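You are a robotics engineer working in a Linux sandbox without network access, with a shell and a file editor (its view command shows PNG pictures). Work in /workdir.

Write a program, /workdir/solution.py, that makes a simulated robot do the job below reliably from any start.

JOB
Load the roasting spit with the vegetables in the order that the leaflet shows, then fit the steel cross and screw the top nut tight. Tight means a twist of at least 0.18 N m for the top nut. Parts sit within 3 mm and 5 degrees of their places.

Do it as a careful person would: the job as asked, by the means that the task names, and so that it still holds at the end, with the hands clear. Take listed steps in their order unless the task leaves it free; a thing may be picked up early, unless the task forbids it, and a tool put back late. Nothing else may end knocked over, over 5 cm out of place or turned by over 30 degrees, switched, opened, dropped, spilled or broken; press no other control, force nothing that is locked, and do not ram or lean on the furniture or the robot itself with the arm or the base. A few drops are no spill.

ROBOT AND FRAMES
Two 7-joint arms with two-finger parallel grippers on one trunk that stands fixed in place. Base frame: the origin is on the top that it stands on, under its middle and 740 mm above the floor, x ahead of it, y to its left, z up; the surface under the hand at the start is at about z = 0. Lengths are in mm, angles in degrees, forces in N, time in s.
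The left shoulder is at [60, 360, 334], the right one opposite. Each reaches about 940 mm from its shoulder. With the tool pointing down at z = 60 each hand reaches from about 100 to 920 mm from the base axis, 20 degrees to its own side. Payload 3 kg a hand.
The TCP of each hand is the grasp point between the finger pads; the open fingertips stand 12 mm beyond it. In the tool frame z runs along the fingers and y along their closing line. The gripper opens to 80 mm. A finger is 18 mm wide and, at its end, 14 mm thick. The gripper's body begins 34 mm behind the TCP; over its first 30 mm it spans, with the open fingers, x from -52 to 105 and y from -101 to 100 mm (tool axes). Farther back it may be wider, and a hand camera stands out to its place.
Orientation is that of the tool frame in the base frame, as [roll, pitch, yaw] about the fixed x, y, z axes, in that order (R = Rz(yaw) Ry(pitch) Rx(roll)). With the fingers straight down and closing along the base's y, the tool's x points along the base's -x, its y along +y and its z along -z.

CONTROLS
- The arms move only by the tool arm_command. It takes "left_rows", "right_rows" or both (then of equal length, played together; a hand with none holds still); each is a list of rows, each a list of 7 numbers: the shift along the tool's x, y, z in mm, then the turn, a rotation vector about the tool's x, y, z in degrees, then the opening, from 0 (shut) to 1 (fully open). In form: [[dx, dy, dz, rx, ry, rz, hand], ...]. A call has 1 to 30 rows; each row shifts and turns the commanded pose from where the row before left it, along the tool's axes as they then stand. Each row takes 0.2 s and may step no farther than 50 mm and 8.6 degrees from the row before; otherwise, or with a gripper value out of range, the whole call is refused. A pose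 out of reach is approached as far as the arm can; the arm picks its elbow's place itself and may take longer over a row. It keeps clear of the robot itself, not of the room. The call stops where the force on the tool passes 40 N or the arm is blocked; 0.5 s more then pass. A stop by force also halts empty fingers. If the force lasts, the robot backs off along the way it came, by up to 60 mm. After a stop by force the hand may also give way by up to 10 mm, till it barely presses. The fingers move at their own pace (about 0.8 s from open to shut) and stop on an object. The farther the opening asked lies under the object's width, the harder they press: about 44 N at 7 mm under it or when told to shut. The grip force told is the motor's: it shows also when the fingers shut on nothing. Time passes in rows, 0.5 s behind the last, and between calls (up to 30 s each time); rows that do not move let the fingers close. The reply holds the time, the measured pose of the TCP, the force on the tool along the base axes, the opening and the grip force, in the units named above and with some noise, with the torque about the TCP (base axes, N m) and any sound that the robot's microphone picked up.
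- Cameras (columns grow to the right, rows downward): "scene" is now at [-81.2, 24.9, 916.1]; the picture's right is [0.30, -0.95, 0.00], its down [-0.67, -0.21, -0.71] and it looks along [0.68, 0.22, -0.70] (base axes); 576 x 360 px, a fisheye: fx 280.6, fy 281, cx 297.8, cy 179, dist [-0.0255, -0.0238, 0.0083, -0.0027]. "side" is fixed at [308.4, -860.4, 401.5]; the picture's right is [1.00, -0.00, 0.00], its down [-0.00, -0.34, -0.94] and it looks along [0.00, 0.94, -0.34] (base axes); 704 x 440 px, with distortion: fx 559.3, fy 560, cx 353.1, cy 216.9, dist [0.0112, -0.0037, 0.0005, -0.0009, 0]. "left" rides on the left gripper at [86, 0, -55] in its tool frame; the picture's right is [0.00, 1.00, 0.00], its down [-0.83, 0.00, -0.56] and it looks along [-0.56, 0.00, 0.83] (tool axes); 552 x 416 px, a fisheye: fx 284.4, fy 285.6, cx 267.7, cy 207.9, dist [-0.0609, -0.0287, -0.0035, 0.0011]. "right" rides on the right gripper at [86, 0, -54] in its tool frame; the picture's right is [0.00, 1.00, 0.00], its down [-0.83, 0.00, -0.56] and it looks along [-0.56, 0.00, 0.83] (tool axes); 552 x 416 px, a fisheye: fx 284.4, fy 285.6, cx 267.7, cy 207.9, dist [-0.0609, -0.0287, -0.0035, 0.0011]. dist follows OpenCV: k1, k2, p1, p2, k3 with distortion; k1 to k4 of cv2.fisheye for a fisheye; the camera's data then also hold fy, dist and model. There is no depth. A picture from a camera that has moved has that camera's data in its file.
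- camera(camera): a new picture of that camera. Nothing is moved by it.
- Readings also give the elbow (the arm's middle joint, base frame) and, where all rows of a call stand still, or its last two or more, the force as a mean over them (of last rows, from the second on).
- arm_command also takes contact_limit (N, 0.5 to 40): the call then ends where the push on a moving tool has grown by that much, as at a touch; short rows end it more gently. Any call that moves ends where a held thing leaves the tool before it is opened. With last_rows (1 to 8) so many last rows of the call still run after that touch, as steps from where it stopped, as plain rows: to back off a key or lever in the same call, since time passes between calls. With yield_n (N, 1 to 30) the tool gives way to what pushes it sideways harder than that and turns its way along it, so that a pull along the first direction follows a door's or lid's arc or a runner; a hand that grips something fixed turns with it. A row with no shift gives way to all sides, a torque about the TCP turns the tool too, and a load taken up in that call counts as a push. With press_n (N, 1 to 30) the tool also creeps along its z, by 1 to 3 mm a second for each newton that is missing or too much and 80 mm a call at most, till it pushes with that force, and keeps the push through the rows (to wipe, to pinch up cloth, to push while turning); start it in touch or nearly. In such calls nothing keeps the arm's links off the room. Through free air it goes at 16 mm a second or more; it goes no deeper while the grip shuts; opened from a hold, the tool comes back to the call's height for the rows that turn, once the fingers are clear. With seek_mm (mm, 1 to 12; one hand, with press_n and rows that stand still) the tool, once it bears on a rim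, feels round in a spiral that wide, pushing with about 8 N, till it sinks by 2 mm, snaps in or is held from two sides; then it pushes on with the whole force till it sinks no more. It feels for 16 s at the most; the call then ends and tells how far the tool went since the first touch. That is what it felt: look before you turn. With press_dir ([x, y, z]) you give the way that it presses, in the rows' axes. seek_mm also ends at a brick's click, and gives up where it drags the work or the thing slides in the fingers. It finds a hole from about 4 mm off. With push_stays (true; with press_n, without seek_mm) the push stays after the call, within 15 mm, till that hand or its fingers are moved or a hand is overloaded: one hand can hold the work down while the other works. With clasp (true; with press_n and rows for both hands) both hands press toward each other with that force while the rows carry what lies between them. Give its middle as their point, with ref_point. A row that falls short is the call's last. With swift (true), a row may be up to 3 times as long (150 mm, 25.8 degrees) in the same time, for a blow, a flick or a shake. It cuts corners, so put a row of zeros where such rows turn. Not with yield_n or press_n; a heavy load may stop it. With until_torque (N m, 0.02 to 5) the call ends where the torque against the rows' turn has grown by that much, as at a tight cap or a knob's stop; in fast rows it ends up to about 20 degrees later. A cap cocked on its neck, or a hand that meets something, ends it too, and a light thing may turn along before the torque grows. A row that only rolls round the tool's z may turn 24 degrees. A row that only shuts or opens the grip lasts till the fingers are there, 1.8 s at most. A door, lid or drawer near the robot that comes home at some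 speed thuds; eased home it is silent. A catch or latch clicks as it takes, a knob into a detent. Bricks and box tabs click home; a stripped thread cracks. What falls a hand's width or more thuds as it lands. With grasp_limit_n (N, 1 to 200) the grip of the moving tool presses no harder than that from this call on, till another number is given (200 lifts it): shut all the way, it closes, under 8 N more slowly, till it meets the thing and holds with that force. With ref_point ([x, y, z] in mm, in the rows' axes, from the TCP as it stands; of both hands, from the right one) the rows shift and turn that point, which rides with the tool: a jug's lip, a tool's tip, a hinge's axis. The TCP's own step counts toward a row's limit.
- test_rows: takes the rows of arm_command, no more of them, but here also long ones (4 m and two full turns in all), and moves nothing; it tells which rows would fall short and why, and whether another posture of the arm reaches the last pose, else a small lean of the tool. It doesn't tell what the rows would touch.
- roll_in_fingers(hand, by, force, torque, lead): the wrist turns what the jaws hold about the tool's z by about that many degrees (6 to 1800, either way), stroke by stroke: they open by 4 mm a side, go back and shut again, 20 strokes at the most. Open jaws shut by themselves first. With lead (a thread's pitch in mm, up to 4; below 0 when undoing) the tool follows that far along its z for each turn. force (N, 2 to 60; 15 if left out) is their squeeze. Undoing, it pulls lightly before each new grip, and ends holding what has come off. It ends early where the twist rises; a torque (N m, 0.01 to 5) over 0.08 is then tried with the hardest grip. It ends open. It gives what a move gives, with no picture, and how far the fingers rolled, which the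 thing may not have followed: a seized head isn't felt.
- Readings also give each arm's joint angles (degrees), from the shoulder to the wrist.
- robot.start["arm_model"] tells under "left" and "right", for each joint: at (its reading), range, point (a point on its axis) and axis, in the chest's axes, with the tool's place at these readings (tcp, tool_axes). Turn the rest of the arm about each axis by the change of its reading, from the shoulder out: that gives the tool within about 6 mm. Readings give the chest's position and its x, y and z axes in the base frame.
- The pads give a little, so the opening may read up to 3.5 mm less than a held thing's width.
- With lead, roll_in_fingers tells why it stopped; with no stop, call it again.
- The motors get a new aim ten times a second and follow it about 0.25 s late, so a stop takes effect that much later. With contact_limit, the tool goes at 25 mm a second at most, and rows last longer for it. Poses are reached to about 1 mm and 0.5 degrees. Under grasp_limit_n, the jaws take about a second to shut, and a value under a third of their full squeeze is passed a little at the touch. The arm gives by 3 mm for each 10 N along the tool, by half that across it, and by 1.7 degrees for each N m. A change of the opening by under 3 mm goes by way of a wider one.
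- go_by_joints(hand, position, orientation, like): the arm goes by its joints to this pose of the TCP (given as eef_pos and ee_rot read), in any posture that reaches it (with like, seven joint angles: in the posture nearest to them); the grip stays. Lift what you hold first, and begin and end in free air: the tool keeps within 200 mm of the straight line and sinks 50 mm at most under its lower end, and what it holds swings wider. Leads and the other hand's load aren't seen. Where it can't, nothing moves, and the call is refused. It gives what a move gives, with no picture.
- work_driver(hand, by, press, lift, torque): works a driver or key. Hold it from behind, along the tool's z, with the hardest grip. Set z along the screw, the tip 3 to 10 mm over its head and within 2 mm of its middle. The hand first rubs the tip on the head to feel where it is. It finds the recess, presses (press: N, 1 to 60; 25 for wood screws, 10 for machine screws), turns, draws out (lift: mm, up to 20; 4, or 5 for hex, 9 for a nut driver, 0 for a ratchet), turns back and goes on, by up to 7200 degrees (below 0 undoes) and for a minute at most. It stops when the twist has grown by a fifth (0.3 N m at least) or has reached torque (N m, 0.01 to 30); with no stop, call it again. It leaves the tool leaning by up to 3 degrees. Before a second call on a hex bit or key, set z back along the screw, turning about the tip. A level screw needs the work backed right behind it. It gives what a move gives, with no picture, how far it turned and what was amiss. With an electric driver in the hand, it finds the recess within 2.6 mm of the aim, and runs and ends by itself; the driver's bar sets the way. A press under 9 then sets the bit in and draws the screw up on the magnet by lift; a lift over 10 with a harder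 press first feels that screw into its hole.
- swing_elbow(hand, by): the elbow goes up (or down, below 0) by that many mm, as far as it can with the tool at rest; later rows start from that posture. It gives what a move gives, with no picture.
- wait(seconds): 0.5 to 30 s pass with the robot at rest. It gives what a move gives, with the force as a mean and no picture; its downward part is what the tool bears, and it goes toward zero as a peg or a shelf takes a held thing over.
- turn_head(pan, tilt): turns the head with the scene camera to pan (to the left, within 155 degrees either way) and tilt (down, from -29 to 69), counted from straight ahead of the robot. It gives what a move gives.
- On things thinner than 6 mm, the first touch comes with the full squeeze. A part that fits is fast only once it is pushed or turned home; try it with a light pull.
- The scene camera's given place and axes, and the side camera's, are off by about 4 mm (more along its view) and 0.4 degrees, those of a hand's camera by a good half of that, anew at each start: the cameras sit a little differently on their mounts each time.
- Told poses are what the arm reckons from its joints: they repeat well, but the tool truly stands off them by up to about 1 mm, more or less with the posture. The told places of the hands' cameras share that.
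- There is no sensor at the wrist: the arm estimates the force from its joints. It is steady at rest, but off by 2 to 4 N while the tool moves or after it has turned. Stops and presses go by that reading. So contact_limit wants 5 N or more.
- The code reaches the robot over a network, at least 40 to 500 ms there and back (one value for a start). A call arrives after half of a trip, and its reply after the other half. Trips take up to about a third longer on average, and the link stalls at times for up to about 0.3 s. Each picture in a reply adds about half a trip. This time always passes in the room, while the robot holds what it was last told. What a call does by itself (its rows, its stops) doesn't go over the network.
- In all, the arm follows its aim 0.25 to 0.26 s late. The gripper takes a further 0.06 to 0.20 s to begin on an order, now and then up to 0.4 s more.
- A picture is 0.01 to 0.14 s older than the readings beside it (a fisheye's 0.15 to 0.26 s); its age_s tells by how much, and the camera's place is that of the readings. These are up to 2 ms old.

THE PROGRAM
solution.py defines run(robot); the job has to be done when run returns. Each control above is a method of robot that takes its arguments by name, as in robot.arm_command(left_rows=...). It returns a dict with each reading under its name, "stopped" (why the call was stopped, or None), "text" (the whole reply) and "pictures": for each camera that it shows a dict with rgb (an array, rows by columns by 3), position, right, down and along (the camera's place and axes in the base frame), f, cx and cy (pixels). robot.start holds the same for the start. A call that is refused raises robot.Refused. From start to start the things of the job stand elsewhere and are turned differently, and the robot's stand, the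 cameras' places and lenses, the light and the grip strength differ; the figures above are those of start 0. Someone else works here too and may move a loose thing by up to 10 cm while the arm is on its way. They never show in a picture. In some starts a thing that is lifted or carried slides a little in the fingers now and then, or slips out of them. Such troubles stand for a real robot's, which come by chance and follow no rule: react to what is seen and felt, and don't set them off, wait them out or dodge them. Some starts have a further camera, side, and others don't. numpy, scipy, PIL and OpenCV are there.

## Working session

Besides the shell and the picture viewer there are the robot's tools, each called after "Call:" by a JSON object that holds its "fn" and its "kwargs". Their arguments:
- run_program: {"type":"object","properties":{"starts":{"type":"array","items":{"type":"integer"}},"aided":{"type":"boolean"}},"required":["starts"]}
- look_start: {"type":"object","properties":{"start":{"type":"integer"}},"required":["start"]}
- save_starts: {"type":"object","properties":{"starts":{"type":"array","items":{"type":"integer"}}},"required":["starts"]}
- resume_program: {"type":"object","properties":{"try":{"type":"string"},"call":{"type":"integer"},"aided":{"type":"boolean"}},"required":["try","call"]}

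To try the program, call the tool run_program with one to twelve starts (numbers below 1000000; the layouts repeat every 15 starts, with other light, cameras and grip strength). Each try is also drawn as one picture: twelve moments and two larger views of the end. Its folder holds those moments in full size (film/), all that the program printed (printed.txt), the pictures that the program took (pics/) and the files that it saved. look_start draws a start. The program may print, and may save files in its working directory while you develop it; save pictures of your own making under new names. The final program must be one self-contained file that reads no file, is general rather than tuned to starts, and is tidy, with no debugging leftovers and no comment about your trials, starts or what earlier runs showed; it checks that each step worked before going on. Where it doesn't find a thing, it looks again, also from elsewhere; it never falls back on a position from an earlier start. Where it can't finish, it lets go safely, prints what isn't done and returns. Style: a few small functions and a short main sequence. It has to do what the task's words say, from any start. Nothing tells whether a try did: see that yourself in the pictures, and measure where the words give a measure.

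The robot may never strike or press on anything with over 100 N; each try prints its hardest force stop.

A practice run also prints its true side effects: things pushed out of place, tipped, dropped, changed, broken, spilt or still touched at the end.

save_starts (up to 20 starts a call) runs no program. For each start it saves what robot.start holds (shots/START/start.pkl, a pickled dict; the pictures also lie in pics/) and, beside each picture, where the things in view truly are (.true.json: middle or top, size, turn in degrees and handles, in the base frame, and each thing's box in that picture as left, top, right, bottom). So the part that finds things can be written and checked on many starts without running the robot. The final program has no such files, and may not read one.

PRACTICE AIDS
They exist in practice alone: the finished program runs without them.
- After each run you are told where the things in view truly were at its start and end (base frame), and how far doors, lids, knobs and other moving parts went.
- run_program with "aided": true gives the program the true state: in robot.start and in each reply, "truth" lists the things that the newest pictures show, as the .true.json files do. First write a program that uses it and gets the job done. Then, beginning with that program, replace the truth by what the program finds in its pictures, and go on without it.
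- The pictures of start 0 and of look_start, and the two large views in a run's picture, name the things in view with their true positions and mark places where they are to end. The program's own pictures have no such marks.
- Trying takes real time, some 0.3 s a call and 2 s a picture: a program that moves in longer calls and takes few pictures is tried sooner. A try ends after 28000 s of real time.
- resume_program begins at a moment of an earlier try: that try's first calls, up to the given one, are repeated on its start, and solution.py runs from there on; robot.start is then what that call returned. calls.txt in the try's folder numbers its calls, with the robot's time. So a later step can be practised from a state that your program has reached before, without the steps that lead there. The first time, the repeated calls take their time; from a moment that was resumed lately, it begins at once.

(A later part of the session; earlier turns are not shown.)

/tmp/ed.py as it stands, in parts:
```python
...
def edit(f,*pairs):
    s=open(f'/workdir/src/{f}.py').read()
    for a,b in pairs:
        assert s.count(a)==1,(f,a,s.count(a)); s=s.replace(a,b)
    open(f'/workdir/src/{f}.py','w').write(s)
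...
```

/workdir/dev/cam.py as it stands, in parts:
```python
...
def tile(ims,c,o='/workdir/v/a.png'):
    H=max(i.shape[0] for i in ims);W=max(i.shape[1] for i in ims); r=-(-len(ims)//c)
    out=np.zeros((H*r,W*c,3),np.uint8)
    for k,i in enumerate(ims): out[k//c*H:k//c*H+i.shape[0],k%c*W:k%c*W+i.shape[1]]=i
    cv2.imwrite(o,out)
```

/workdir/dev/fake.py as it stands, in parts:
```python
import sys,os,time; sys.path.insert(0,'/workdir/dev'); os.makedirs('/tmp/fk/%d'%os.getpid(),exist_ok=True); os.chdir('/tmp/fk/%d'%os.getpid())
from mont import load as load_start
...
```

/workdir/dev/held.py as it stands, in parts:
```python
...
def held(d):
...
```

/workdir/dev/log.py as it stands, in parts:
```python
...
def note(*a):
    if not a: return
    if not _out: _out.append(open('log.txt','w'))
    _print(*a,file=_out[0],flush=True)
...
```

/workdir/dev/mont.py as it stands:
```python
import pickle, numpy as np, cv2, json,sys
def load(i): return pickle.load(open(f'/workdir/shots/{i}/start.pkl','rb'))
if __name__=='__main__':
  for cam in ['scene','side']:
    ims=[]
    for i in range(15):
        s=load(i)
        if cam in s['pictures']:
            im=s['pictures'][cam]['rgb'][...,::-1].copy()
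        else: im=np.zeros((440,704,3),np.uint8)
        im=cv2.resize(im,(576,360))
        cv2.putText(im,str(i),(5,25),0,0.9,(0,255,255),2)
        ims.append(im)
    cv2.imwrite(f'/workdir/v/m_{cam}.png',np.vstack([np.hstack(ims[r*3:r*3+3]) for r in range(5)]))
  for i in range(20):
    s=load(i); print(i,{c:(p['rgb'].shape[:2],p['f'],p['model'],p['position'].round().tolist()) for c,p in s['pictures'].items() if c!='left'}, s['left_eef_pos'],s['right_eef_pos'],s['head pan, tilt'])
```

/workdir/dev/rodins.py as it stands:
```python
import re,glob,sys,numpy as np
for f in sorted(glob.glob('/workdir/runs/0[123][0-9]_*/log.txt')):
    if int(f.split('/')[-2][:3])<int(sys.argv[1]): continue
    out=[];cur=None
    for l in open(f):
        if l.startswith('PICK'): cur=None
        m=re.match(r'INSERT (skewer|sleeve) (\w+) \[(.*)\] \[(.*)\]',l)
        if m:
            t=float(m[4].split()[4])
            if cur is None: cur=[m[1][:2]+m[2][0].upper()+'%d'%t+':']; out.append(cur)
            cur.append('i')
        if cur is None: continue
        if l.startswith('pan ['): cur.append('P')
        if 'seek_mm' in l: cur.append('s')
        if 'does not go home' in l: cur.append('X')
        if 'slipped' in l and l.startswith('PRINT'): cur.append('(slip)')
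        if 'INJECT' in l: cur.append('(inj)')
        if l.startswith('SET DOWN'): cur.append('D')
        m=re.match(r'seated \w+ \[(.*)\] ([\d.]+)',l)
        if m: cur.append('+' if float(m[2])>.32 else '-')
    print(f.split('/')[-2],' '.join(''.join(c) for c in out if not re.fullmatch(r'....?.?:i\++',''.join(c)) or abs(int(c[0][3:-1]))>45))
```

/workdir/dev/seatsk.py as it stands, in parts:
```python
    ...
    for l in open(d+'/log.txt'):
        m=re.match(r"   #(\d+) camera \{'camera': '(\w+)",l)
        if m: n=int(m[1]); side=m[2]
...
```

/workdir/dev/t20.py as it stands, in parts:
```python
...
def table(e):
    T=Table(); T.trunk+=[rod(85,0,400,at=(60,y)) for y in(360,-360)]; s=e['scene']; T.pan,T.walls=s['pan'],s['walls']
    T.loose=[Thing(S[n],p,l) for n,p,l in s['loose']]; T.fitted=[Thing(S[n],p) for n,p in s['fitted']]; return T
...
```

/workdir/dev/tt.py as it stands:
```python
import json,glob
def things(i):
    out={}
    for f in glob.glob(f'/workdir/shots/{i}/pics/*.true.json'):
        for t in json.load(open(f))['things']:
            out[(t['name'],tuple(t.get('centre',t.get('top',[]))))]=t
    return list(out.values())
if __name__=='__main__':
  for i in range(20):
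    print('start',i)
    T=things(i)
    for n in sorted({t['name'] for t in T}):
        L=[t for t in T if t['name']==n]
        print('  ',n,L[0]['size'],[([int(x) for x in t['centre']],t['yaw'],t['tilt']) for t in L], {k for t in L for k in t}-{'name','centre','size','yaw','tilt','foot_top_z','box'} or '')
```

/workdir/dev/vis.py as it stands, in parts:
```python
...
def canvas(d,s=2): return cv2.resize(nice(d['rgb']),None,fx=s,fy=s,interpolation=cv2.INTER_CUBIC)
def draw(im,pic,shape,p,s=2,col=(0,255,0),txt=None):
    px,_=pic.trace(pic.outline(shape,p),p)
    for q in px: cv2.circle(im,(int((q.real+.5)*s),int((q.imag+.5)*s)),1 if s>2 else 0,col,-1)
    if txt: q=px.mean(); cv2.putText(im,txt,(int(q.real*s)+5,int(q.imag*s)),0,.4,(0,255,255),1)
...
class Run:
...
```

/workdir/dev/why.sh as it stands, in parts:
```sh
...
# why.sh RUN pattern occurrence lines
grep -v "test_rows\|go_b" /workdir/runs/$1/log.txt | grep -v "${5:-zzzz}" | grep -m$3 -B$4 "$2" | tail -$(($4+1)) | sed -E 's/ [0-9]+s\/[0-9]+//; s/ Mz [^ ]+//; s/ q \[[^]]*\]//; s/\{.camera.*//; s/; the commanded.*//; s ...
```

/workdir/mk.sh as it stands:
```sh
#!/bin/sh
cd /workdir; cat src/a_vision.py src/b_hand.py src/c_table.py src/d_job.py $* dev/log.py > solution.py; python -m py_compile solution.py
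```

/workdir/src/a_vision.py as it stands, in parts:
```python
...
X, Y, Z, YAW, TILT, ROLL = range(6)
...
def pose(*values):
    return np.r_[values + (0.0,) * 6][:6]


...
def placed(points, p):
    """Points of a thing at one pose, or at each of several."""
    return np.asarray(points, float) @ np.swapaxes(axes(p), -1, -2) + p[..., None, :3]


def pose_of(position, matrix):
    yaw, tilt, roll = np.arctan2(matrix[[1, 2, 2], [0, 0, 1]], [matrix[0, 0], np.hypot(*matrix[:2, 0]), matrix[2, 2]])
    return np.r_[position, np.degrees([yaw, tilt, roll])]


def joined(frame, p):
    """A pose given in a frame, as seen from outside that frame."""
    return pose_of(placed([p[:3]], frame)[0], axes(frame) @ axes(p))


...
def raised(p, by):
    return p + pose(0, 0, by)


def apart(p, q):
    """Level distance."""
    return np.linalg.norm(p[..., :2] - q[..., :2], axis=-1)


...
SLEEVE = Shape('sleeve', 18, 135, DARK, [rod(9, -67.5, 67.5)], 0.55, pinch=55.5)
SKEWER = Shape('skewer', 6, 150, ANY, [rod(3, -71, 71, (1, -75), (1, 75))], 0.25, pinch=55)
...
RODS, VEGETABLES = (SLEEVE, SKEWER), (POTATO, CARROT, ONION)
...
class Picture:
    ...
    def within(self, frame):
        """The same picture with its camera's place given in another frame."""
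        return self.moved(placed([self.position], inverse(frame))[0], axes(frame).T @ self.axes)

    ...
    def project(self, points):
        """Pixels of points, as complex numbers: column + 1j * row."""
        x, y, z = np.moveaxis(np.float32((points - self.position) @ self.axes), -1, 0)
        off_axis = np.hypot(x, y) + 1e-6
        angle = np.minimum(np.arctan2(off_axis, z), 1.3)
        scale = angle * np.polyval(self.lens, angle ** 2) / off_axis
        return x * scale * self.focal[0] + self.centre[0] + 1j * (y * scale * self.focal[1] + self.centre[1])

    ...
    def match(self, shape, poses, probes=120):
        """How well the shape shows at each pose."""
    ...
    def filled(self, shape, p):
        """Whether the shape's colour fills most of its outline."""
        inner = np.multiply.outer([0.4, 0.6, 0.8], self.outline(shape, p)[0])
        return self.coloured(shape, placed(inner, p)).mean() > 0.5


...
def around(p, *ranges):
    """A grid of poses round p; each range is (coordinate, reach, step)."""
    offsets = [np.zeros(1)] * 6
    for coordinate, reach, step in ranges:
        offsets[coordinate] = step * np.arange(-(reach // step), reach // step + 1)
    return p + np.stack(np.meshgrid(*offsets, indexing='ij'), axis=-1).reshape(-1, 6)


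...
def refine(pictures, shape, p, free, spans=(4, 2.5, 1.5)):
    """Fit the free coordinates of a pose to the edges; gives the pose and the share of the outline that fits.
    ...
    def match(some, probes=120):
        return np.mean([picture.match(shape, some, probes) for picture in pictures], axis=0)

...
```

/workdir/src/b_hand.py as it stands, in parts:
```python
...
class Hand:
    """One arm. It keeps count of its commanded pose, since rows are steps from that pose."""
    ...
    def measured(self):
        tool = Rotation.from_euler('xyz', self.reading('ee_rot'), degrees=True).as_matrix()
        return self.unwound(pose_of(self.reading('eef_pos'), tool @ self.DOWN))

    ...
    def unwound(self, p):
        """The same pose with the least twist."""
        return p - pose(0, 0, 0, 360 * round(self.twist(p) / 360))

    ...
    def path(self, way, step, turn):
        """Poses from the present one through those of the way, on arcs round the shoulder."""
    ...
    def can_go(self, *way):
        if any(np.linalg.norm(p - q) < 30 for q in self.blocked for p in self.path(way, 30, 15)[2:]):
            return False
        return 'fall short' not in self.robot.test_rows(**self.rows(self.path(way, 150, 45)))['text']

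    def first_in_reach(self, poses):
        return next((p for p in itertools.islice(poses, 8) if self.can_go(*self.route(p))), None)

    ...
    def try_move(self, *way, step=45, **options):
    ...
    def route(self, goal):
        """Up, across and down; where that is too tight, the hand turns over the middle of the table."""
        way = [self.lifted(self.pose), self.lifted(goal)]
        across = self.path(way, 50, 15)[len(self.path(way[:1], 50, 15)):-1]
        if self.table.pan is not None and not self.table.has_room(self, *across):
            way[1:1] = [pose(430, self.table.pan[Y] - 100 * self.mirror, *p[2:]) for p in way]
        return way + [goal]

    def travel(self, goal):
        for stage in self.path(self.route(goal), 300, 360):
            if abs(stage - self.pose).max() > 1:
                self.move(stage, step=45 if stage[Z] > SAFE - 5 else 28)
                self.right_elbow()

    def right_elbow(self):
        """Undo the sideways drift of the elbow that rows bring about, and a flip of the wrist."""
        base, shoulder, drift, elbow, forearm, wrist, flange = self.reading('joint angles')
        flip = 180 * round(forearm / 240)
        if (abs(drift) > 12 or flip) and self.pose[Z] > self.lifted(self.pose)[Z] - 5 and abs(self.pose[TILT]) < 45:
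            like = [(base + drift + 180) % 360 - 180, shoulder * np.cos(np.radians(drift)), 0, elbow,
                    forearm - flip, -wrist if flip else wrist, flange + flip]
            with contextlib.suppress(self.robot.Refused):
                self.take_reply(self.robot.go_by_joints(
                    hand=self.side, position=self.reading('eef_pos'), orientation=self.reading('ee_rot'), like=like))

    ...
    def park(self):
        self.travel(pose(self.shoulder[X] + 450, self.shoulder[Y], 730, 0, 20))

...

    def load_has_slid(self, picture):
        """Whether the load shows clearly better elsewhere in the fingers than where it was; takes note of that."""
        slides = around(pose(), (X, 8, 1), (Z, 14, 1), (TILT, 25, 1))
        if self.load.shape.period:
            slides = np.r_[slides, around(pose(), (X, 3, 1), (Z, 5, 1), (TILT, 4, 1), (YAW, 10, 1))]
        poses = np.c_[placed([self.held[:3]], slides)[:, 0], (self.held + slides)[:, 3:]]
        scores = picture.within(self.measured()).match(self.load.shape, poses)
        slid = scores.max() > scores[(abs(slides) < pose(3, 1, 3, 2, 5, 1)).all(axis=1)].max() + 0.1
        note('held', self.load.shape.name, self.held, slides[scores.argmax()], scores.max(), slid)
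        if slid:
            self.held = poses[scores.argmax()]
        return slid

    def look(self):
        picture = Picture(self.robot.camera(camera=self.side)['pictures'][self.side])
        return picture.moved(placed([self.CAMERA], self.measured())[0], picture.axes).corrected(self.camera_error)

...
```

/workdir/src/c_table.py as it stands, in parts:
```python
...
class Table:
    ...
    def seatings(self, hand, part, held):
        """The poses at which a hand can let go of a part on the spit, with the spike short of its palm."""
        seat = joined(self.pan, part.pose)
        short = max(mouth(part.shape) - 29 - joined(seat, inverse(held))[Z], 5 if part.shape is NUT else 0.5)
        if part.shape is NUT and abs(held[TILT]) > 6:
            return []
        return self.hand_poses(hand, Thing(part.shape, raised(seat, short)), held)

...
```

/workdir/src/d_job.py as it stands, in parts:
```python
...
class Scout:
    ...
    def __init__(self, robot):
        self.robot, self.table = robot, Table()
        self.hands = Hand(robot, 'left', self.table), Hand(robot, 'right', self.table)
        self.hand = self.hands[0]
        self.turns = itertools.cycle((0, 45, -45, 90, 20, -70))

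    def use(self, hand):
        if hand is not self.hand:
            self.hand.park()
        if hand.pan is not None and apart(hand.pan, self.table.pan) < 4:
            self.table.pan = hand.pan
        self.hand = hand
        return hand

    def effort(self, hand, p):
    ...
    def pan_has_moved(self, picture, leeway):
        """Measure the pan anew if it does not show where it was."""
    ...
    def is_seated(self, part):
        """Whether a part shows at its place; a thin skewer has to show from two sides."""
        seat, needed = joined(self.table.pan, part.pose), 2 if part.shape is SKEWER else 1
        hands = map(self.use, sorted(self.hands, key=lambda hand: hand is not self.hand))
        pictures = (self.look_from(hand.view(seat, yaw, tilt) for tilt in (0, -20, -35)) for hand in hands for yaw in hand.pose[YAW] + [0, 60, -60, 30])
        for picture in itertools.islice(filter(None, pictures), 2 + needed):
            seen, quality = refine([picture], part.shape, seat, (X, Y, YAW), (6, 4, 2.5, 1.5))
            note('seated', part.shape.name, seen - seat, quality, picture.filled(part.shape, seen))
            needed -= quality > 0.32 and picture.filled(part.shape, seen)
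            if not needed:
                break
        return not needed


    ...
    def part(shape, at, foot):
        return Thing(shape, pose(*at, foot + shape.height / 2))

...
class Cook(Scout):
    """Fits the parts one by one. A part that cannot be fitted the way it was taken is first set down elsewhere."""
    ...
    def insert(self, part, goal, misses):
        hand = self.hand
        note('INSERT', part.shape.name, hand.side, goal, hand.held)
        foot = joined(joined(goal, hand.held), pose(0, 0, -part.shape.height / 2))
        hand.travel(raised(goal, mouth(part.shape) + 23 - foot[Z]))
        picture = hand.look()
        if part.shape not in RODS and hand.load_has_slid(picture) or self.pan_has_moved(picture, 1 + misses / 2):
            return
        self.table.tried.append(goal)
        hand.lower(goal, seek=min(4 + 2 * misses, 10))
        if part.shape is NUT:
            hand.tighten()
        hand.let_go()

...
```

```bash
cd /workdir; cp -r src old/src_024; cd dev; cat > /tmp/e.py <<'E'
import sys; sys.path.insert(0,'/workdir/dev')
from ed import *
edit('b_hand',("""                    forearm - flip, -wrist if flip else wrist, flange + flip]
""","""                    forearm - flip, -wrist if flip else wrist, flange + flip]
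            if (abs(drift) > 70 or flip) and self.pose[Z] < 400:    # the hand dips on a long way by the joints
                self.try_move(raised(self.pose, 100))
"""),
("""    def load_has_slid(self, picture):
""","""    def slid(self, slides):
        \"\"\"The poses of the load after each of some shifts and turns in the fingers.\"\"\"
        return np.c_[placed([self.held[:3]], slides)[:, 0], (self.held + slides)[:, 3:]]

    def load_has_slid(self, picture):
"""),
("""        poses = np.c_[placed([self.held[:3]], slides)[:, 0], (self.held + slides)[:, 3:]]
        scores = picture.within(self.measured()).match(self.load.shape, poses)
""","""        scores = picture.within(self.measured()).match(self.load.shape, self.slid(slides))
"""),
("""            self.held = poses[scores.argmax()]
        return slid
""","""            self.held = self.slid(slides)[scores.argmax()]
        return slid

    def show_rod(self, other):
        \"\"\"Hold a rod upright before the other hand's camera, which sees how far it has swung in the fingers.\"\"\"
        show = self.unwound(pose(450, -80 * self.mirror, 420, 180 * (self.held[TILT] > 0), -self.held[TILT]))
        if self.can_go(*self.route(show)):
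            self.travel(show)
            other.travel(pose(450, 140 * self.mirror, 520, -90 * self.mirror, 30))
            picture = other.look().within(self.measured())
            other.park()
            slides = around(pose(), (X, 6, 1), (Z, 6, 1), (TILT, 25, 0.5))
            scores = picture.match(self.load.shape, self.slid(slides))
            note('SHOWN', self.held, slides[scores.argmax()], scores.max())
            if scores.max() > 0.4:
                self.held = joined(pose(0, 0, 0, 0, slides[scores.argmax(), TILT]), self.held)
"""))
edit('d_job',("""        for picture in itertools.islice(filter(None, pictures), 2 + needed):
            seen, quality = refine([picture], part.shape, seat, (X, Y, YAW), (6, 4, 2.5, 1.5))
""","""        free, foot = (X, Y, TILT, ROLL) if part.shape is SKEWER else (X, Y, YAW), pose(0, 0, -part.shape.height / 2)
        for picture in itertools.islice(filter(None, pictures), 2 + needed):
            seen, quality = refine([picture], part.shape, seat, free, (6, 4, 2.5, 1.5))
"""),
("""            needed -= quality > 0.32 and picture.filled(part.shape, seen)
""","""            needed -= quality > 0.32 and picture.filled(part.shape, seen) and apart(joined(seen, foot), seat) < 7
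"""),
("""        hand = self.hand
        seat = hand.first_in_reach(""","""        hand = self.hand
        if part.shape in RODS and (misses > 1 or abs(hand.held[TILT]) > 20) and self.table.seatings(hand, part, hand.held):
            hand.show_rod(self.hands[hand is self.hands[0]])
        seat = hand.first_in_reach("""),
("self.pan_has_moved(picture, 1 + misses / 2)","self.pan_has_moved(picture, 1 + misses / 2 + abs(goal[TILT]) / 50)"))
E
cat ed.py; python /tmp/e.py; cd ..; diff -r src old/src_024 | wc -l; cat dev/fake.py | head -120
```

```text
import re
def edit(f,*pairs):
    s=open(f'/workdir/src/{f}.py').read()
    for a,b in pairs:
        assert s.count(a)==1,(f,a,s.count(a)); s=s.replace(a,b)
    open(f'/workdir/src/{f}.py','w').write(s)
def between(f,a,b,new):
    s=open(f'/workdir/src/{f}.py').read(); assert s.count(a)==1,(a,s.count(a)); i=s.index(a); j=s.index(b,i)
    open(f'/workdir/src/{f}.py','w').write(s[:i]+new+s[j:])
51
import sys,os,time; sys.path.insert(0,'/workdir/dev'); os.makedirs('/tmp/fk/%d'%os.getpid(),exist_ok=True); os.chdir('/tmp/fk/%d'%os.getpid())
from mont import load as load_start
from tt import things
exec(compile(open('/workdir/solution.py').read(),'/workdir/solution.py','exec'))
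EX={0:((424,-297,80),(250,-200,10),(233,-335)),1:((398,-317,83),(204,-228,33),(239,-348)),11:((425,-259,93),(202,-217,12),(292,-404)),13:((424,-297,76),(212,-208,-24),(320,-338)),14:((402,-306,93),(261,-260,9),(160,-260)),2:((419,-268,80),(167,-229,2),(264,-321)),3:((398,-254,99),(194,-211,-25),(221,-337)),4:((425,-176,89),(183,-227,25),(241,-338)),5:((434,-299,93),(293,-205,-1),(364,-325)),6:((411,-273,76),(141,-92,4),(205,-296)),7:((430,20,93),(249,47,-8),(252,-73)),8:((411,28,74),(225,71,-21),(196,-72)),9:((401,-86,86),(210,-35,26),(172,-145))}
COL=dict(pads=(30,30,30),pan=(30,40,70),board=(70,150,70),rack=(170,110,50),sleeve=(30,28,26),skewer=(130,130,130),potato=(190,150,60),carrot=(230,120,20),onion=(110,20,60),cross=(150,150,150),nut=(30,30,30))
class Fake:
    class Refused(Exception): pass
    def __init__(s,i):
        s.start=load_start(i); T=things(i); s.st={k:v for k,v in s.start.items() if k.startswith(('left','right'))}; s.clock=0
        g=lambda n:[np.array(t['centre']) for t in T if n in t['name']]
        pan=[t for t in T if 'pan' in t['name']][0]; s.pan=pose(*pan['centre'][:2],0,pan['yaw']+90)
        on=np.array(sorted(g('onion'),key=lambda p:p[1])); d=(on[-1]-on[0]); yaw=np.degrees(np.arctan2(d[1],d[0])); back=np.r_[polar(74,yaw+90),0]
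        s.T=[Thing(BOARD,pose(*(on.mean(0)+back)[:2],4,yaw))]
        for k,sh in enumerate((ONION,CARROT,POTATO)):
            for o in on:
                p=o+k*back; c=[x for x in g(sh.name) if apart(x,p)<30]; s.T.append(Thing(sh,pose(*(c[0] if c else p)[:2],8+sh.height/2)))
        r,c,n=EX.get(i,EX[0]); r=pose(r[0],r[1],17,r[2]+180)
        s.T+=[Thing(RACK,r),Thing(CROSS,pose(*c[:2],9.5,c[2])),Thing(NUT,pose(*n,10)),Thing(SLEEVE,joined(r,pose(82,0,84.5)))]+[Thing(SKEWER,joined(r,pose(x,0,64,0,1,1))) for x in(-85,-45,-5,35)]
        s.held={}; s.lifts=0; s.hook=lambda s,h:None
    def tool(s,h): return Rotation.from_euler('xyz',s.st[h+'_ee_rot'],degrees=True).as_matrix()
    def hp(s,h): return pose_of(s.st[h+'_eef_pos'],s.tool(h)@Hand.DOWN)
    def rep(s,text='',stopped=None): return dict(s.st,text=text,stopped=stopped,clock=s.clock)
    def turn_head(s,**k): return s.rep()
    wait=go_by_joints=turn_head
    def test_rows(s,**k):
        assert all(len(v)<=30 for v in k.values()); return dict(text='')
    def roll_in_fingers(s,hand,**k):
        t,_=s.held.pop(hand); t.pose[Z]=176; s.st[hand+'_gripper_width']=41; return s.rep('stopped: the twist at the wrist rose to the torque asked for')
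    def arm_command(s,**k):
        h='left' if 'left_rows' in k else 'right'; rows=np.array(k[h+'_rows']); assert len(rows)<=30
        for r in rows:
            assert np.linalg.norm(r[:3])<=50 and np.linalg.norm(r[3:6])<=8.6 and 0<=r[6]<=1
            R=s.tool(h); s.st[h+'_eef_pos']=(s.st[h+'_eef_pos']+R@r[:3]).round(2).tolist(); s.st[h+'_ee_rot']=(Rotation.from_matrix(R)*Rotation.from_rotvec(r[3:6],degrees=True)).as_euler('xyz',degrees=True).round(2).tolist(); s.clock+=.2
            p=s.hp(h)
            if r[6]==0 and h not in s.held and s.st[h+'_gripper_width']>0:
                for t in s.T:
                    l=joined(inverse(t.pose),p)
                    if t.shape not in(BOARD,RACK) and np.hypot(*l[:2])<12 and abs(l[Z])<t.shape.height/2+5: s.held[h]=(t,joined(inverse(p),t.pose)); s.lifts+=1
            if h in s.held and r[6]>0:
                t=s.held.pop(h)[0]
                if apart(t.pose,s.pan)<90: t.pose[Z]=t.shape.height/2+(12 if t.shape in RACK_SLOTS else max([38.2]+[o.pose[Z]+o.shape.height/2 for o in s.T if o is not t and o.shape is not SKEWER and apart(o.pose,t.pose)<5]))
                elif abs(axes(t.pose)[2,2])>.9: t.pose=pose(*t.pose[:4])
            s.st[h+'_gripper_width']=s.held[h][0].shape.width-1 if h in s.held else r[6]*80
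            if h in s.held:
                s.held[h][0].pose=joined(p,s.held[h][1])
                if s.hook(s,h): s.st[h+'_gripper_width']=0; return s.rep(stopped='the thing left the tool')
        s.clock+=.5; return s.rep()
    def camera(s,camera):
        d=dict(s.start['pictures'][camera])
        if camera=='scene': A=axes(pose(0,0,0,10,24))@np.array([[0,-1,0],[-1,0,0],[0,0,-1.]]); d['position']=np.array([-20,0,900.])
        else:
            A=s.tool(camera)@np.array([[0,1,0],[-.83,0,-.56],[-.56,0,.83]]).T; d['position']=placed([Hand.CAMERA],s.hp(camera))[0]
        d['right'],d['down'],d['along']=A.T; pic=Picture(d); im=np.full(d['rgb'].shape,215,np.uint8); polys=[]
        for t in s.T+[Thing(replace(PAN,pieces=PAN.pieces+[POST]),s.pan)]+([Thing(PADS,s.hp(camera))] if camera!='scene' and s.st[camera+'_gripper_width']>79 else []):
            for j,pc in enumerate(pic.facing(t.shape,t.pose)[0]):
                w=placed(pc,t.pose); px=pic.project(w); c=np.array(COL[t.shape.name])*(1 if j==0 else 1.3 if j%2 else .6)
                if ((w-pic.position)@pic.axes[:,2]).min()<5: continue
                if t.shape.name=='pan' and j: c=(170,170,170)
                polys.append(((t.pose[Z]+t.shape.height/2 if t.shape in VEGETABLES else w[:,2].max())+j*.01,cv2.convexHull(np.int32(np.c_[px.real,px.imag]*16*3+16)),c))
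        im=im.repeat(3,0).repeat(3,1)
        for _,p,c in sorted(polys,key=lambda x:x[0]): cv2.fillConvexPoly(im,p,[float(x) for x in c],8,4)
        d['rgb']=np.uint8(np.clip(cv2.resize(im,None,fx=1/3,fy=1/3,interpolation=cv2.INTER_AREA)+np.random.randn(*d['rgb'].shape)*3,0,255)); return dict(pictures={camera:d},text='')
def slipper(when):
    rng=np.random.default_rng(int(os.environ.get('SEED',0)))
    def hook(s,h):
        t=s.held[h][0]
        if s.lifts in when and t.pose[Z]>(130 if t.shape in RODS else 60):
            s.held.pop(h); p=pose(*(t.pose[:2]+(np.array([-110,0]) if t.shape in RODS else polar(25,rng.uniform(0,360)))),t.shape.width/2+(0 if t.shape in RODS else 8),rng.uniform(-30,30) if t.shape in RODS else rng.uniform(0,360),0,52 if t.shape is ONION and rng.random()<.5 else 90)
            t.pose=p; _print('   drop',t.shape.name,p); return True
    return hook
if __name__=='__main__':
    for i in map(int,sys.argv[1:]):
        f=Fake(i); t=time.time(); _out.clear()
        if os.environ.get('SLIP'): f.hook=slipper(eval(os.environ['SLIP']+','))
        try: run(f)
        finally: os.rename('log.txt',f'../log{i}.txt')
        _print('layout',i,'clock %.0f'%f.clock,'lifts',f.lifts,'cpu %.0f'%(time.time()-t))
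```

```bash
cd /workdir/dev; cat > /tmp/e.py <<'E'
import sys; sys.path.insert(0,'/workdir/dev')
from ed import *
edit('b_hand',("""            other.travel(pose(450, 140 * self.mirror, 520, -90 * self.mirror, 30))
            picture = other.look().within(self.measured())
            other.park()
""","""            try:
                other.travel(pose(450, 140 * self.mirror, 520, -90 * self.mirror, 30))
                picture = other.look().within(self.measured())
            finally:
                other.park()
"""))
edit('d_job',("hand.show_rod(self.hands[hand is self.hands[0]])","hand.show_rod(self.parked)"),
("""        self.hand = self.hands[0]
""","""        self.hand, self.parked = self.hands
"""),
("""            self.hand.park()
        if hand.pan""","""            self.hand.park()
            self.hand, self.parked = hand, self.hand
        if hand.pan"""),
("""        self.hand = hand
        return hand
""","""        return hand
"""),
("map(self.use, sorted(self.hands, key=lambda hand: hand is not self.hand))","map(self.use, (self.hand, self.parked))"))
E
python /tmp/e.py; cat > plan_cross.py <<'E'


# ---- development: rods taken crosswise, with a wrong idea of their tilt
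_leaflet=leaflet
leaflet=lambda:_leaflet()[:5]
_grasps=Cook.grasps
def _cross_grasps(self,ways,things):
    k=len(self.table.fitted); want=[54,64,-40,64,32][k]; side=['right','left','left','right','left'][k]
    for way in sorted(ways,key=lambda w:abs(w[1][TILT]-want)+30*(w[0].side!=side)): yield from _grasps(self,[way],things)
Cook.grasps=_cross_grasps
_show=Hand.show_rod
def _wrong(self,other):
    e=np.random.choice([-5,5]); note('TRUE',self.held); self.held=joined(pose(0,0,0,0,e),self.held); _show(self,other)
Hand.show_rod=_wrong
E
cd ..; ./mk.sh dev/plan_cross.py; OMP_NUM_THREADS=1 timeout 550 python dev/fake.py 7; grep "SHOWN\|TRUE\|PICK\|PRINT" /tmp/fk/log7.txt
```

```text
Done: the spit is loaded and its nut is tight.
layout 7 clock 351 lifts 5 cpu 69
PICK sleeve right [434.3 -61.8 101.5 -87.   -0.2  -0.1] [437.4 -64.6 159.9 -41.9 -54.2   0.1] [ 44.9   0.  -37.6   0.   54.    0. ]
TRUE [ 44.9   0.  -37.6   0.   54.    0. ]
SHOWN [ 41.5   0.  -41.4   0.   49.    0. ] [0. 0. 0. 0. 5. 0.] 0.9937365352500083
PICK skewer left [425.1 104.2  81.  -87.    1.5   0.6] [427.4 109.  138.1  45.  -64.6  -3.4] [ 49.4   0.  -29.1   0.   64.    0. ]
TRUE [ 49.6   0.  -29.1   0.   64.    0. ]
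SHOWN [ 46.9   0.  -33.3   0.   59.    0. ] [0. 0. 0. 0. 5. 0.] 0.9847043840048841
PICK skewer right [432.9 -20.3  80.9 -87.    4.    1.5] [431.2 -18.8 140.3  93.9  26.   -1.7] [-27.5   0.  -52.6  -0.  -30.   -0. ]
TRUE [-27.5   0.  -52.7   0.  -30.    0. ]
SHOWN [-22.8   0.  -54.9   0.  -25.    0. ] [ 0.   0.   0.   0.  -4.5  0. ] 0.9860017109154029
PICK skewer right [432.4  21.6  80.9 -87.   -1.1  -0.3] [436.   18.9 139.3 -26.1 -46.8   1.2] [ 39.6   0.  -43.2   0.   46.    0. ]
PRINT skewer: things are not where they were seen before
PICK skewer right [429.5  25.3  81.  -87.    0.9   0.9] [430.2  29.3 139.4  61.7 -46.3  -1.8] [ 39.6   0.  -43.2   0.   46.    0. ]
TRUE [ 39.6   0.  -43.2   0.   46.    0. ]
SHOWN [ 35.6   0.  -46.5   0.   41.    0. ] [0.  0.  0.  0.  4.5 0. ] 0.9873828559641387
PICK skewer left [426.6  65.3  81.  -87.    0.9   0.7] [427.2  64.  140.3 -56.9 -30.9   0.2] [ 29.1   0.  -51.6   0.   32.    0. ]
TRUE [ 29.1   0.  -51.6   0.   32.    0. ]
SHOWN [ 33.5   0.  -48.9   0.   37.    0. ] [-1.  0.  1.  0. -5.  0.] 0.9881811672550043
PRINT Done: the spit is loaded and its nut is tight.
```

Call:
{"fn": "run_program", "kwargs": {"starts": [7,8,9,0], "aided": true}}

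```text
start 7: the program ran to its end; ended at 697 s after 328 calls; force stops 0; side effects: none; picture: runs/025_start7/film.png
truly, at the start (base frame, mm): spit pan middle [318.0, 265.0, 88.0], turned -92.0 degrees; post sleeve middle [431.0, -64.0, 101.0], turned -88.0 degrees; skewer middle [426.0, 102.0, 81.0], turned -88.0 degrees; new potato middle [229.0, 459.0, 27.0], turned -72.0 degrees; carrot chunk middle [300.0, 478.0, 22.0], turned -72.0 degrees; red onion middle [371.0, 498.0, 25.0], turned -72.0 degrees; skewer middle [428.0, 62.0, 81.0], turned -88.0 degrees; red onion middle [343.0, 568.0, 25.0], turned 8.0 degrees; carrot chunk middle [271.0, 549.0, 22.0], turned 8.0 degrees; new potato middle [200.0, 529.0, 27.0], turned 8.0 degrees; skewer middle [429.0, 22.0, 81.0], turned -88.0 degrees; new potato middle [183.0, 603.0, 27.0], turned 88.0 degrees; carrot chunk middle [254.0, 623.0, 22.0], turned 88.0 degrees; red onion middle [326.0, 642.0, 25.0], turned 88.0 degrees; skewer middle [431.0, -18.0, 81.0], turned -88.0 degrees; red onion middle [297.0, 713.0, 25.0], turned 168.0 degrees
truly, at the end (base frame, mm): spit pan middle [318.0, 265.0, 88.0], turned -92.0 degrees; post sleeve middle [318.0, 265.0, 79.0], turned 177.0 degrees; skewer middle [360.0, 303.0, 87.0], turned 178.0 degrees; new potato middle [229.0, 459.0, 27.0], turned -72.0 degrees; carrot chunk middle [300.0, 478.0, 22.0], turned -72.0 degrees; red onion middle [371.0, 498.0, 25.0], turned -72.0 degrees; skewer middle [278.0, 308.0, 87.0], turned -77.0 degrees; red onion middle [343.0, 568.0, 25.0], turned 8.0 degrees; carrot chunk middle [271.0, 549.0, 22.0], turned 8.0 degrees; new potato middle [200.0, 529.0, 27.0], turned 8.0 degrees; skewer middle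 [357.0, 222.0, 87.0], turned -78.0 degrees; new potato middle [183.0, 603.0, 27.0], turned 88.0 degrees; carrot chunk middle [254.0, 623.0, 22.0], turned 88.0 degrees; red onion middle [326.0, 642.0, 25.0], turned 88.0 degrees; skewer middle [275.0, 226.0, 87.0], turned -48.0 degrees; red onion middle [297.0, 713.0, 25.0], turned 168.0 degrees
Done: the spit is loaded and its nut is tight.

start 8: the program ran to its end; ended at 457 s after 258 calls; force stops 0; side effects: none; picture: runs/025_start8/film.png
truly, at the start (base frame, mm): spit pan middle [278.0, 269.0, 88.0], turned -83.0 degrees; post sleeve middle [389.0, -53.0, 101.0], turned -106.0 degrees; skewer middle [437.0, 106.0, 81.0], turned -106.0 degrees; new potato middle [185.0, 478.0, 27.0], turned -89.0 degrees; carrot chunk middle [259.0, 476.0, 22.0], turned -89.0 degrees; red onion middle [333.0, 474.0, 25.0], turned -89.0 degrees; skewer middle [426.0, 67.0, 81.0], turned -106.0 degrees; red onion middle [326.0, 550.0, 25.0], turned -9.0 degrees; carrot chunk middle [252.0, 552.0, 22.0], turned -9.0 degrees; new potato middle [177.0, 554.0, 27.0], turned -9.0 degrees; skewer middle [415.0, 29.0, 81.0], turned -106.0 degrees; new potato middle [182.0, 630.0, 27.0], turned 71.0 degrees; carrot chunk middle [256.0, 628.0, 22.0], turned 71.0 degrees; red onion middle [330.0, 626.0, 25.0], turned 71.0 degrees; skewer middle [404.0, -9.0, 81.0], turned -106.0 degrees; red onion middle [323.0, 702.0, 25.0], turned 151.0 degrees
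truly, at the end (base frame, mm): spit pan middle [278.0, 269.0, 88.0], turned -83.0 degrees; post sleeve middle [278.0, 269.0, 79.0], turned 82.0 degrees; skewer middle [242.0, 225.0, 87.0], turned 6.0 degrees; new potato middle [185.0, 478.0, 27.0], turned -89.0 degrees; carrot chunk middle [259.0, 476.0, 22.0], turned -89.0 degrees; red onion middle [333.0, 474.0, 25.0], turned -89.0 degrees; skewer middle [313.0, 314.0, 87.0], turned 133.0 degrees; red onion middle [326.0, 550.0, 25.0], turned -9.0 degrees; carrot chunk middle [252.0, 552.0, 22.0], turned -9.0 degrees; new potato middle [177.0, 554.0, 27.0], turned -9.0 degrees; skewer middle [324.0, 232.0, 87.0], turned -121.0 degrees; new potato middle [182.0, 630.0, 27.0], turned 71.0 degrees; carrot chunk middle [256.0, 628.0, 22.0], turned 71.0 degrees; red onion middle [330.0, 626.0, 25.0], turned 71.0 degrees; skewer middle [234.0, 305.0, 87.0], turned 96.0 degrees; red onion middle [323.0, 702.0, 25.0], turned 151.0 degrees
Done: the spit is loaded and its nut is tight.

start 9: the program ran to its end; ended at 173 s after 94 calls; force stops 0; side effects: none; picture: runs/025_start9/film.png
truly, at the start (base frame, mm): spit pan middle [270.0, 177.0, 88.0], turned -81.0 degrees; post sleeve middle [395.0, -168.0, 101.0], turned -94.0 degrees; skewer middle [407.0, -3.0, 81.0], turned -94.0 degrees; new potato middle [205.0, 362.0, 27.0], turned -86.0 degrees; carrot chunk middle [279.0, 365.0, 22.0], turned -86.0 degrees; red onion middle [353.0, 368.0, 25.0], turned -86.0 degrees; skewer middle [405.0, -43.0, 81.0], turned -94.0 degrees; red onion middle [341.0, 443.0, 25.0], turned -6.0 degrees; carrot chunk middle [267.0, 440.0, 22.0], turned -6.0 degrees; new potato middle [193.0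, 438.0, 27.0], turned -6.0 degrees; skewer middle [402.0, -83.0, 81.0], turned -94.0 degrees; new potato middle [193.0, 514.0, 27.0], turned 74.0 degrees; carrot chunk middle [267.0, 517.0, 22.0], turned 74.0 degrees; red onion middle [341.0, 519.0, 25.0], turned 74.0 degrees; skewer middle [399.0, -123.0, 81.0], turned -94.0 degrees; red onion middle [329.0, 595.0, 25.0], turned 154.0 degrees
truly, at the end (base frame, mm): spit pan middle [270.0, 177.0, 88.0], turned -81.0 degrees; post sleeve middle [269.0, 178.0, 79.0], turned 24.0 degrees; skewer middle [407.0, -3.0, 81.0], turned -94.0 degrees; new potato middle [205.0, 362.0, 27.0], turned -86.0 degrees; carrot chunk middle [279.0, 365.0, 22.0], turned -86.0 degrees; red onion middle [353.0, 368.0, 25.0], turned -86.0 degrees; skewer middle [405.0, -43.0, 81.0], turned -94.0 degrees; red onion middle [341.0, 443.0, 25.0], turned -6.0 degrees; carrot chunk middle [267.0, 440.0, 22.0], turned -6.0 degrees; new potato middle [193.0, 438.0, 27.0], turned -6.0 degrees; skewer middle [402.0, -83.0, 81.0], turned -94.0 degrees; new potato middle [193.0, 514.0, 27.0], turned 74.0 degrees; carrot chunk middle [267.0, 517.0, 22.0], turned 74.0 degrees; red onion middle [341.0, 519.0, 25.0], turned 74.0 degrees; skewer middle [399.0, -123.0, 81.0], turned -94.0 degrees; red onion middle [329.0, 595.0, 25.0], turned 154.0 degrees
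Stopped: the right arm stopped short. Not fitted: sleeve, skewer, skewer, skewer, skewer

start 0: the program ran to its end; ended at 1242 s after 542 calls; force stops 0; side effects: none; picture: runs/025_start0/film.png
truly, at the start (base frame, mm): spit pan middle [282.0, -10.0, 88.0], turned -91.0 degrees; post sleeve middle [427.0, -395.0, 101.0], turned -88.0 degrees; skewer middle [423.0, -229.0, 81.0], turned -88.0 degrees; new potato middle [190.0, 220.0, 27.0], turned -108.0 degrees; carrot chunk middle [259.0, 194.0, 22.0], turned -108.0 degrees; red onion middle [329.0, 168.0, 25.0], turned -108.0 degrees; skewer middle [424.0, -269.0, 81.0], turned -88.0 degrees; red onion middle [347.0, 242.0, 25.0], turned -28.0 degrees; carrot chunk middle [278.0, 268.0, 22.0], turned -28.0 degrees; new potato middle [208.0, 294.0, 27.0], turned -28.0 degrees; skewer middle [425.0, -309.0, 81.0], turned -88.0 degrees; new potato middle [238.0, 365.0, 27.0], turned 52.0 degrees; carrot chunk middle [307.0, 338.0, 22.0], turned 52.0 degrees; red onion middle [376.0, 312.0, 25.0], turned 52.0 degrees; skewer middle [427.0, -349.0, 81.0], turned -88.0 degrees; red onion middle [395.0, 386.0, 25.0], turned 132.0 degrees
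truly, at the end (base frame, mm): spit pan middle [282.0, -10.0, 88.0], turned -91.0 degrees; post sleeve middle [282.0, -11.0, 79.0], turned 44.0 degrees; skewer middle [324.0, 30.0, 87.0], turned 74.0 degrees; new potato middle [190.0, 220.0, 27.0], turned -108.0 degrees; carrot chunk middle [259.0, 194.0, 22.0], turned -108.0 degrees; red onion middle [329.0, 168.0, 25.0], turned -108.0 degrees; skewer middle [421.0, -260.0, 81.0], turned -83.0 degrees; red onion middle [347.0, 242.0, 25.0], turned -28.0 degrees; carrot chunk middle [278.0, 268.0, 22.0], turned -28.0 degrees; new potato middle [208.0, 294.0, 27.0], turned -28.0 degrees; skewer middle [242.0, 32.0, 87.0], turned -136.0 degrees; new potato middle [238.0, 365.0, 27.0], turned 52.0 degrees; carrot chunk middle [307.0, 338.0, 22.0], turned 52.0 degrees; red onion middle [376.0, 312.0, 25.0], turned 52.0 degrees; skewer middle [425.0, -345.0, 81.0], turned -88.0 degrees; red onion middle [395.0, 386.0, 25.0], turned 132.0 degrees
Stopped: the skewer could not be fitted. Not fitted: skewer, skewer, skewer
```

```bash
cd /workdir; python dev/rodins.py 25; for s in 7 8 9 0; do echo == $s; grep "SHOWN\|TRUE\|PRINT" runs/025_start$s/log.txt | tr -s ' ' | cut -c1-90 | uniq -c | head -24; done; grep -v "test_rows" runs/025_start9/log.txt | tail -22 | sed -E 's/ [0-9]+s\/[0-9]+//; s/ Mz [^ ]+//; s/, /,/g' | cut -c1-300
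```

```text
025_start0 slR54:i+ skL66:i++ skL-29:iD skR-39:i
025_start7 slR55:is+ skL68:is++ skL-30:i++ skR66:i++ skL34:isXi++
025_start8 slR59:i+ skL67:i++ skR-19:i++ skL61:i++ skL34:isXi++
025_start9 slR53:i
== 7
      1 TRUE [ 45. 0. -37.1 0. 54.1 0. ]
      1 SHOWN [ 48. 0. -33.1 0. 59.1 0. ] [-2. 0. -4. 0. -3.5 0. ] 0.8426707297053471
      1 TRUE [ 48.9 0. -29.3 0. 63.8 0. ]
      1 SHOWN [ 51.3 0. -24.9 0. 68.8 0. ] [ 0. 0. -6. 0. -0.5 0. ] 0.5263747382332434
      1 TRUE [-27.8 0. -52.2 0. -30.1 0. ]
      1 SHOWN [-32.3 0. -49.5 0. -35.1 0. ] [-1. 0. 3. 0. 7. 0.] 0.5254516721694985
      1 PRINT skewer: things are not where they were seen before
      1 TRUE [-27.2 0. -52.5 0. -29.8 0. ]
      1 SHOWN [-22.5 0. -54.7 0. -24.8 0. ] [ 5. 0. 2. 0. -6. 0.] 0.5272915174865245
      1 TRUE [ 49.3 0. -29.3 0. 64. 0. ]
      1 SHOWN [ 51.7 0. -24.9 0. 69. 0. ] [ 2. 0. -2. 0. -2.5 0. ] 0.676308423592547
      1 TRUE [ 30. 0. -51.4 0. 32.2 0. ]
      1 SHOWN [ 34.4 0. -48.6 0. 37.2 0. ] [-5. 0. -1. 0. -3. 0.] 0.5315345671126578
      1 PRINT skewer: it does not go home
      1 TRUE [ 31.8 0. -50.4 0. 34.2 0. ]
      1 SHOWN [ 36. 0. -47.4 0. 39.2 0. ] [-1. 0. -1. 0. -7.5 0. ] 0.4661217287563237
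      1 PRINT Done: the spit is loaded and its nut is tight.
== 8
      1 TRUE [ 45. 0. -38. 0. 54. 0.]
      1 SHOWN [ 48.1 0. -33.9 0. 59. 0. ] [ 2. 0. -1. 0. 0.5 0. ] 0.7805049642923071
      1 TRUE [ 48.9 0. -28.9 0. 63.8 0. ]
      1 SHOWN [ 46.2 0. -33.1 0. 58.8 0. ] [ 4. 0. -2. 0. 8.5 0. ] 0.43285969542125896
      1 TRUE [ 49. 0. -29.3 0. 64. 0. ]
      1 SHOWN [ 51.4 0. -24.9 0. 69. 0. ] [ 2. 0. -1. 0. -8. 0.] 0.47772543650252697
      1 TRUE [ 28.9 0. -51.6 0. 31.7 0. ]
      1 SHOWN [ 33.3 0. -48.9 0. 36.7 0. ] [-4. 0. -4. 0. -2. 0.] 0.43458669898316316
      1 PRINT skewer: it does not go home
      1 TRUE [ 31.6 0. -50. 0. 34.7 0. ]
      1 SHOWN [ 35.8 0. -47.1 0. 39.7 0. ] [-1. 0. -3. 0. -7.5 0. ] 0.4882981611253405
      1 PRINT Done: the spit is loaded and its nut is tight.
== 9
      1 TRUE [ 45. 0. -37. 0. 54.1 0. ]
      1 SHOWN [ 41.6 0. -40.8 0. 49.1 0. ] [ 0. 0. -1. 0. 4.5 0. ] 0.8073110013702239
      5 PRINT sleeve: the right arm stopped short
      1 PRINT Stopped: the right arm stopped short. Not fitted: sleeve, skewer, skewer, skewer, sk
== 0
      1 TRUE [ 44.6 0. -37.7 0. 54. 0. ]
      1 SHOWN [ 41.1 0. -41.4 0. 49. 0. ] [-1. 0. 0. 0. 5. 0.] 0.8040864505402329
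      1 TRUE [ 49.6 0. -28.6 0. 64. 0. ]
      1 SHOWN [ 46.9 0. -32.8 0. 59. 0. ] [ 5. 0. -3. 0. 7.5 0. ] 0.5462106161557755
      1 TRUE [-27.3 0. -52.6 0. -29.8 0. ]
      1 SHOWN [-22.6 0. -54.8 0. -24.8 0. ] [-2. 0. -1. 0. -4.5 0. ] 0.5323358846681431
      1 PRINT skewer: the left arm stopped short
      1 TRUE [-26.8 0. -52.8 0. -29.3 0. ]
      1 SHOWN [-22.1 0. -55. 0. -24.3 0. ] [-5. 0. -5. 0. -5. 0.] 0.555183415093551
      1 TRUE [-27.7 0. -52.2 0. -30.1 0. ]
      1 SHOWN [-23. 0. -54.4 0. -25.1 0. ] [ 0. 0. -1. 0. -6.5 0. ] 0.5259833313783594
      1 TRUE [-27.2 0. -51.9 0. -30. 0. ]
      1 SHOWN [-22.5 0. -54.1 0. -25. 0. ] [ 3. 0. 6. 0. -4. 0.] 0.5151662950686153
      1 PRINT skewer: things are not where they were seen before
      1 TRUE [-28.1 0. -52.2 0. -30.3 0. ]
      1 SHOWN [-32.5 0. -49.6 0. -35.3 0. ] [-4. 0. -1. 0. 5.5 0. ] 0.5467409452258353
      2 PRINT skewer: things are not where they were seen before
      1 TRUE [-27.9 0. -52.6 0. -30.1 0. ]
      1 SHOWN [-23.2 0. -54.8 0. -25.1 0. ] [-4. 0. -5. 0. -5. 0.] 0.5550489123101672
      1 TRUE [-27.8 0. -51.5 0. -30.1 0. ]
      1 SHOWN [-32.1 0. -48.9 0. -35.1 0. ] [-1. 0. -2. 0. 5. 0.] 0.5675745902902634
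      1 TRUE [-27. 0. -52.6 0. -30. 0. ]
      1 SHOWN [-31.5 0. -50.1 0. -35. 0. ] [-3. 0. 1. 0. 5.5 0. ] 0.5888786011433615
      3 PRINT skewer: things are not where they were seen before
   #80 camera {'camera': 'right'}
pan check [0.4 0.4 0.  0.  0.  0. ] 0.4578362824234237
   #81 arm_ r {'contact_limit': 9} [270.8,180.3,234.2] [179.9,-53.5,-110.9] F [-0.7,-1.5,0.7] w 17.3 23.3 q [69,53,0,53,0,127,0]
   #82 arm_ r {'contact_limit': 9} [271.0,181.0,151.4] [179.9,-53.5,-110.9] F [0.4,4.0,-0.7] w 17.3 23.0 q [68,58,0,57,0,119,0] stopped in row 30 (right hand): the force on the tool changed by as much as was asked; the commanded pose now lies on the row's line,as far along as the tool got
   #83 arm_ r  [271.0,181.1,151.1] [179.9,-53.5,-110.9] F [0.1,-0.9,-0.3] w 35.3 0.1 q [68,58,0,57,0,119,0]
   #84 arm_ r  [279.1,202.8,170.6] [179.8,-53.6,-110.9] F [1.6,1.2,-0.3] w 35.3 0.0 q [69,75,0,23,0,136,0] right hand out of reach,approached as far as the arm can: row 2 (row 2: the arm is stretched; short by 8.0 mm and 0.0 degrees)
PRINT sleeve: the right arm stopped short
   #85 arm_ r  [278.9,200.8,204.6] [179.9,-53.6,-110.9] F [-0.9,1.4,-1.1] w 35.3 0.1 q [69,71,0,25,0,137,0] right hand out of reach,approached as far as the arm can: row 2 (row 2: the arm is stretched; short by 34.0 mm and 0.0 degrees)
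PRINT sleeve: the right arm stopped short
   #86 arm_ r  [278.2,198.6,226.4] [179.9,-53.6,-110.9] F [-0.1,0.8,0.5] w 35.3 0.1 q [68,68,1,28,-1,138,0] right hand out of reach,approached as far as the arm can: row 1 (row 1: the arm is stretched; short by 12.0 mm and 0.0 degrees)
PRINT sleeve: the right arm stopped short
   #87 arm_ r  [277.3,196.8,237.6] [179.9,-53.6,-110.9] F [0.2,1.1,-0.8] w 35.3 0.0 q [69,70,0,22,0,141,0] right hand out of reach,approached as far as the arm can: row 1 (row 1: the arm is stretched; short by 12.0 mm and 0.0 degrees)
PRINT sleeve: the right arm stopped short
   #88 arm_ r  [276.4,195.6,250.3] [179.9,-53.5,-110.9] F [0.3,0.7,-0.9] w 35.3 0.1 q [69,69,0,23,0,142,0] right hand out of reach,approached as far as the arm can: row 1 (row 1: the arm is stretched; short by 22.0 mm and 0.0 degrees)
PRINT sleeve: the right arm stopped short
   #89 arm_ r  [275.6,194.3,260.7] [179.9,-53.5,-110.9] F [-0.2,-1.0,-1.9] w 35.3 0.1 q [69,67,0,24,0,142,0] right hand out of reach,approached as far as the arm can: row 1 (row 1: the arm is stretched; short by 11.0 mm and 0.0 degrees)
PRINT Stopped: the right arm stopped short. Not fitted: sleeve,skewer,skewer,skewer,skewer
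   #90 arm_ r  [274.8,192.2,272.0] [179.9,-53.6,-110.9] F [-0.6,0.6,-1.7] w 35.3 0.0 q [68,63,2,30,-2,141,0]
   #91 arm_ r  [436.9,29.2,425.8] [180.0,-28.9,-134.3] F [1.7,2.7,1.0] w 35.3 0.1 q [50,18,-5,79,1,112,-1]
   #92 arm_ r  [513.4,-166.8,578.8] [179.8,-4.5,-157.2] F [0.4,1.6,-1.6] w 35.3 0.0 q [38,-6,-14,87,-1,103,1]
   #93 go_b r {'hand': 'right','position': [513.4,-166.8,578.8],'orientation': [179.8,-4.5,-157.2],'like': [24.19999999999999,np.float64(-5.338940648680049),0,87.2,-1.0,102.6,1.3]} [513.5,-166.9,578.7] [179.9,-4.5,-157.2] F [0.2,1.7,-0.6] w 35.3 0.1 q [28,-5,-4,87,0,103,0]
   #94 arm_ r  [508.9,-359.9,730.9] [179.8,19.9,179.9] F [2.3,1.1,-0.8] w 35.3 0.0 q [14,-18,-10,83,-4,95,3]
```

```bash
cd /workdir/dev; cat > shown.py <<'E'
from vis import *
import re
def cases(*runs):
    for d in runs:
        r=Run(d); rep={l[0]:l[3] for l in r.log if 'left_eef_pos' in l[3]}
        for l in open(r.d+'/log.txt'):
            m=re.match(r"   #(\d+) camera \{'camera': '(\w+)",l)
            if m: n=int(m[1]); side=m[2]
            if l.startswith('PICK'): shape=SLEEVE if 'sleeve' in l else SKEWER
            m=re.match(r'SHOWN \[(.*)\] \[(.*)\] ([\d.]+)',l)
            if m:
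                h='left' if side=='right' else 'right'; q=rep[max(k for k in rep if k<=n)]
                hp=pose_of(q[h+'_eef_pos'],Rotation.from_euler('xyz',q[h+'_ee_rot'],degrees=True).as_matrix()@Hand.DOWN)
                p=r.pic(n); yield d,n,shape,p.within(hp),np.array(m[1].split(),float),np.array(m[2].split(),float)
if __name__=='__main__':
    ims=[]
    for d,n,shape,pic,held,sl in list(cases(*sys.argv[1:]))[:12]:
        im=canvas(pic.data,3); p=joined(sl,held); px=pic.project(p[None,:3])[0]; raw=im.copy(); draw(im,pic,shape,p,3)
        x,y=int(px.real*3),int(px.imag*3); cut=lambda a:a[max(y-260,0):max(y-260,0)+480,x-70:x+70]
        im=np.hstack([cut(raw),cut(im)]); cv2.putText(im,d[-2:]+' %d'%n,(5,20),0,.7,(0,255,0),2); ims.append(im)
    tile(ims,6)
E
python shown.py 025_start7 025_start8
```

```text
(no output)
```

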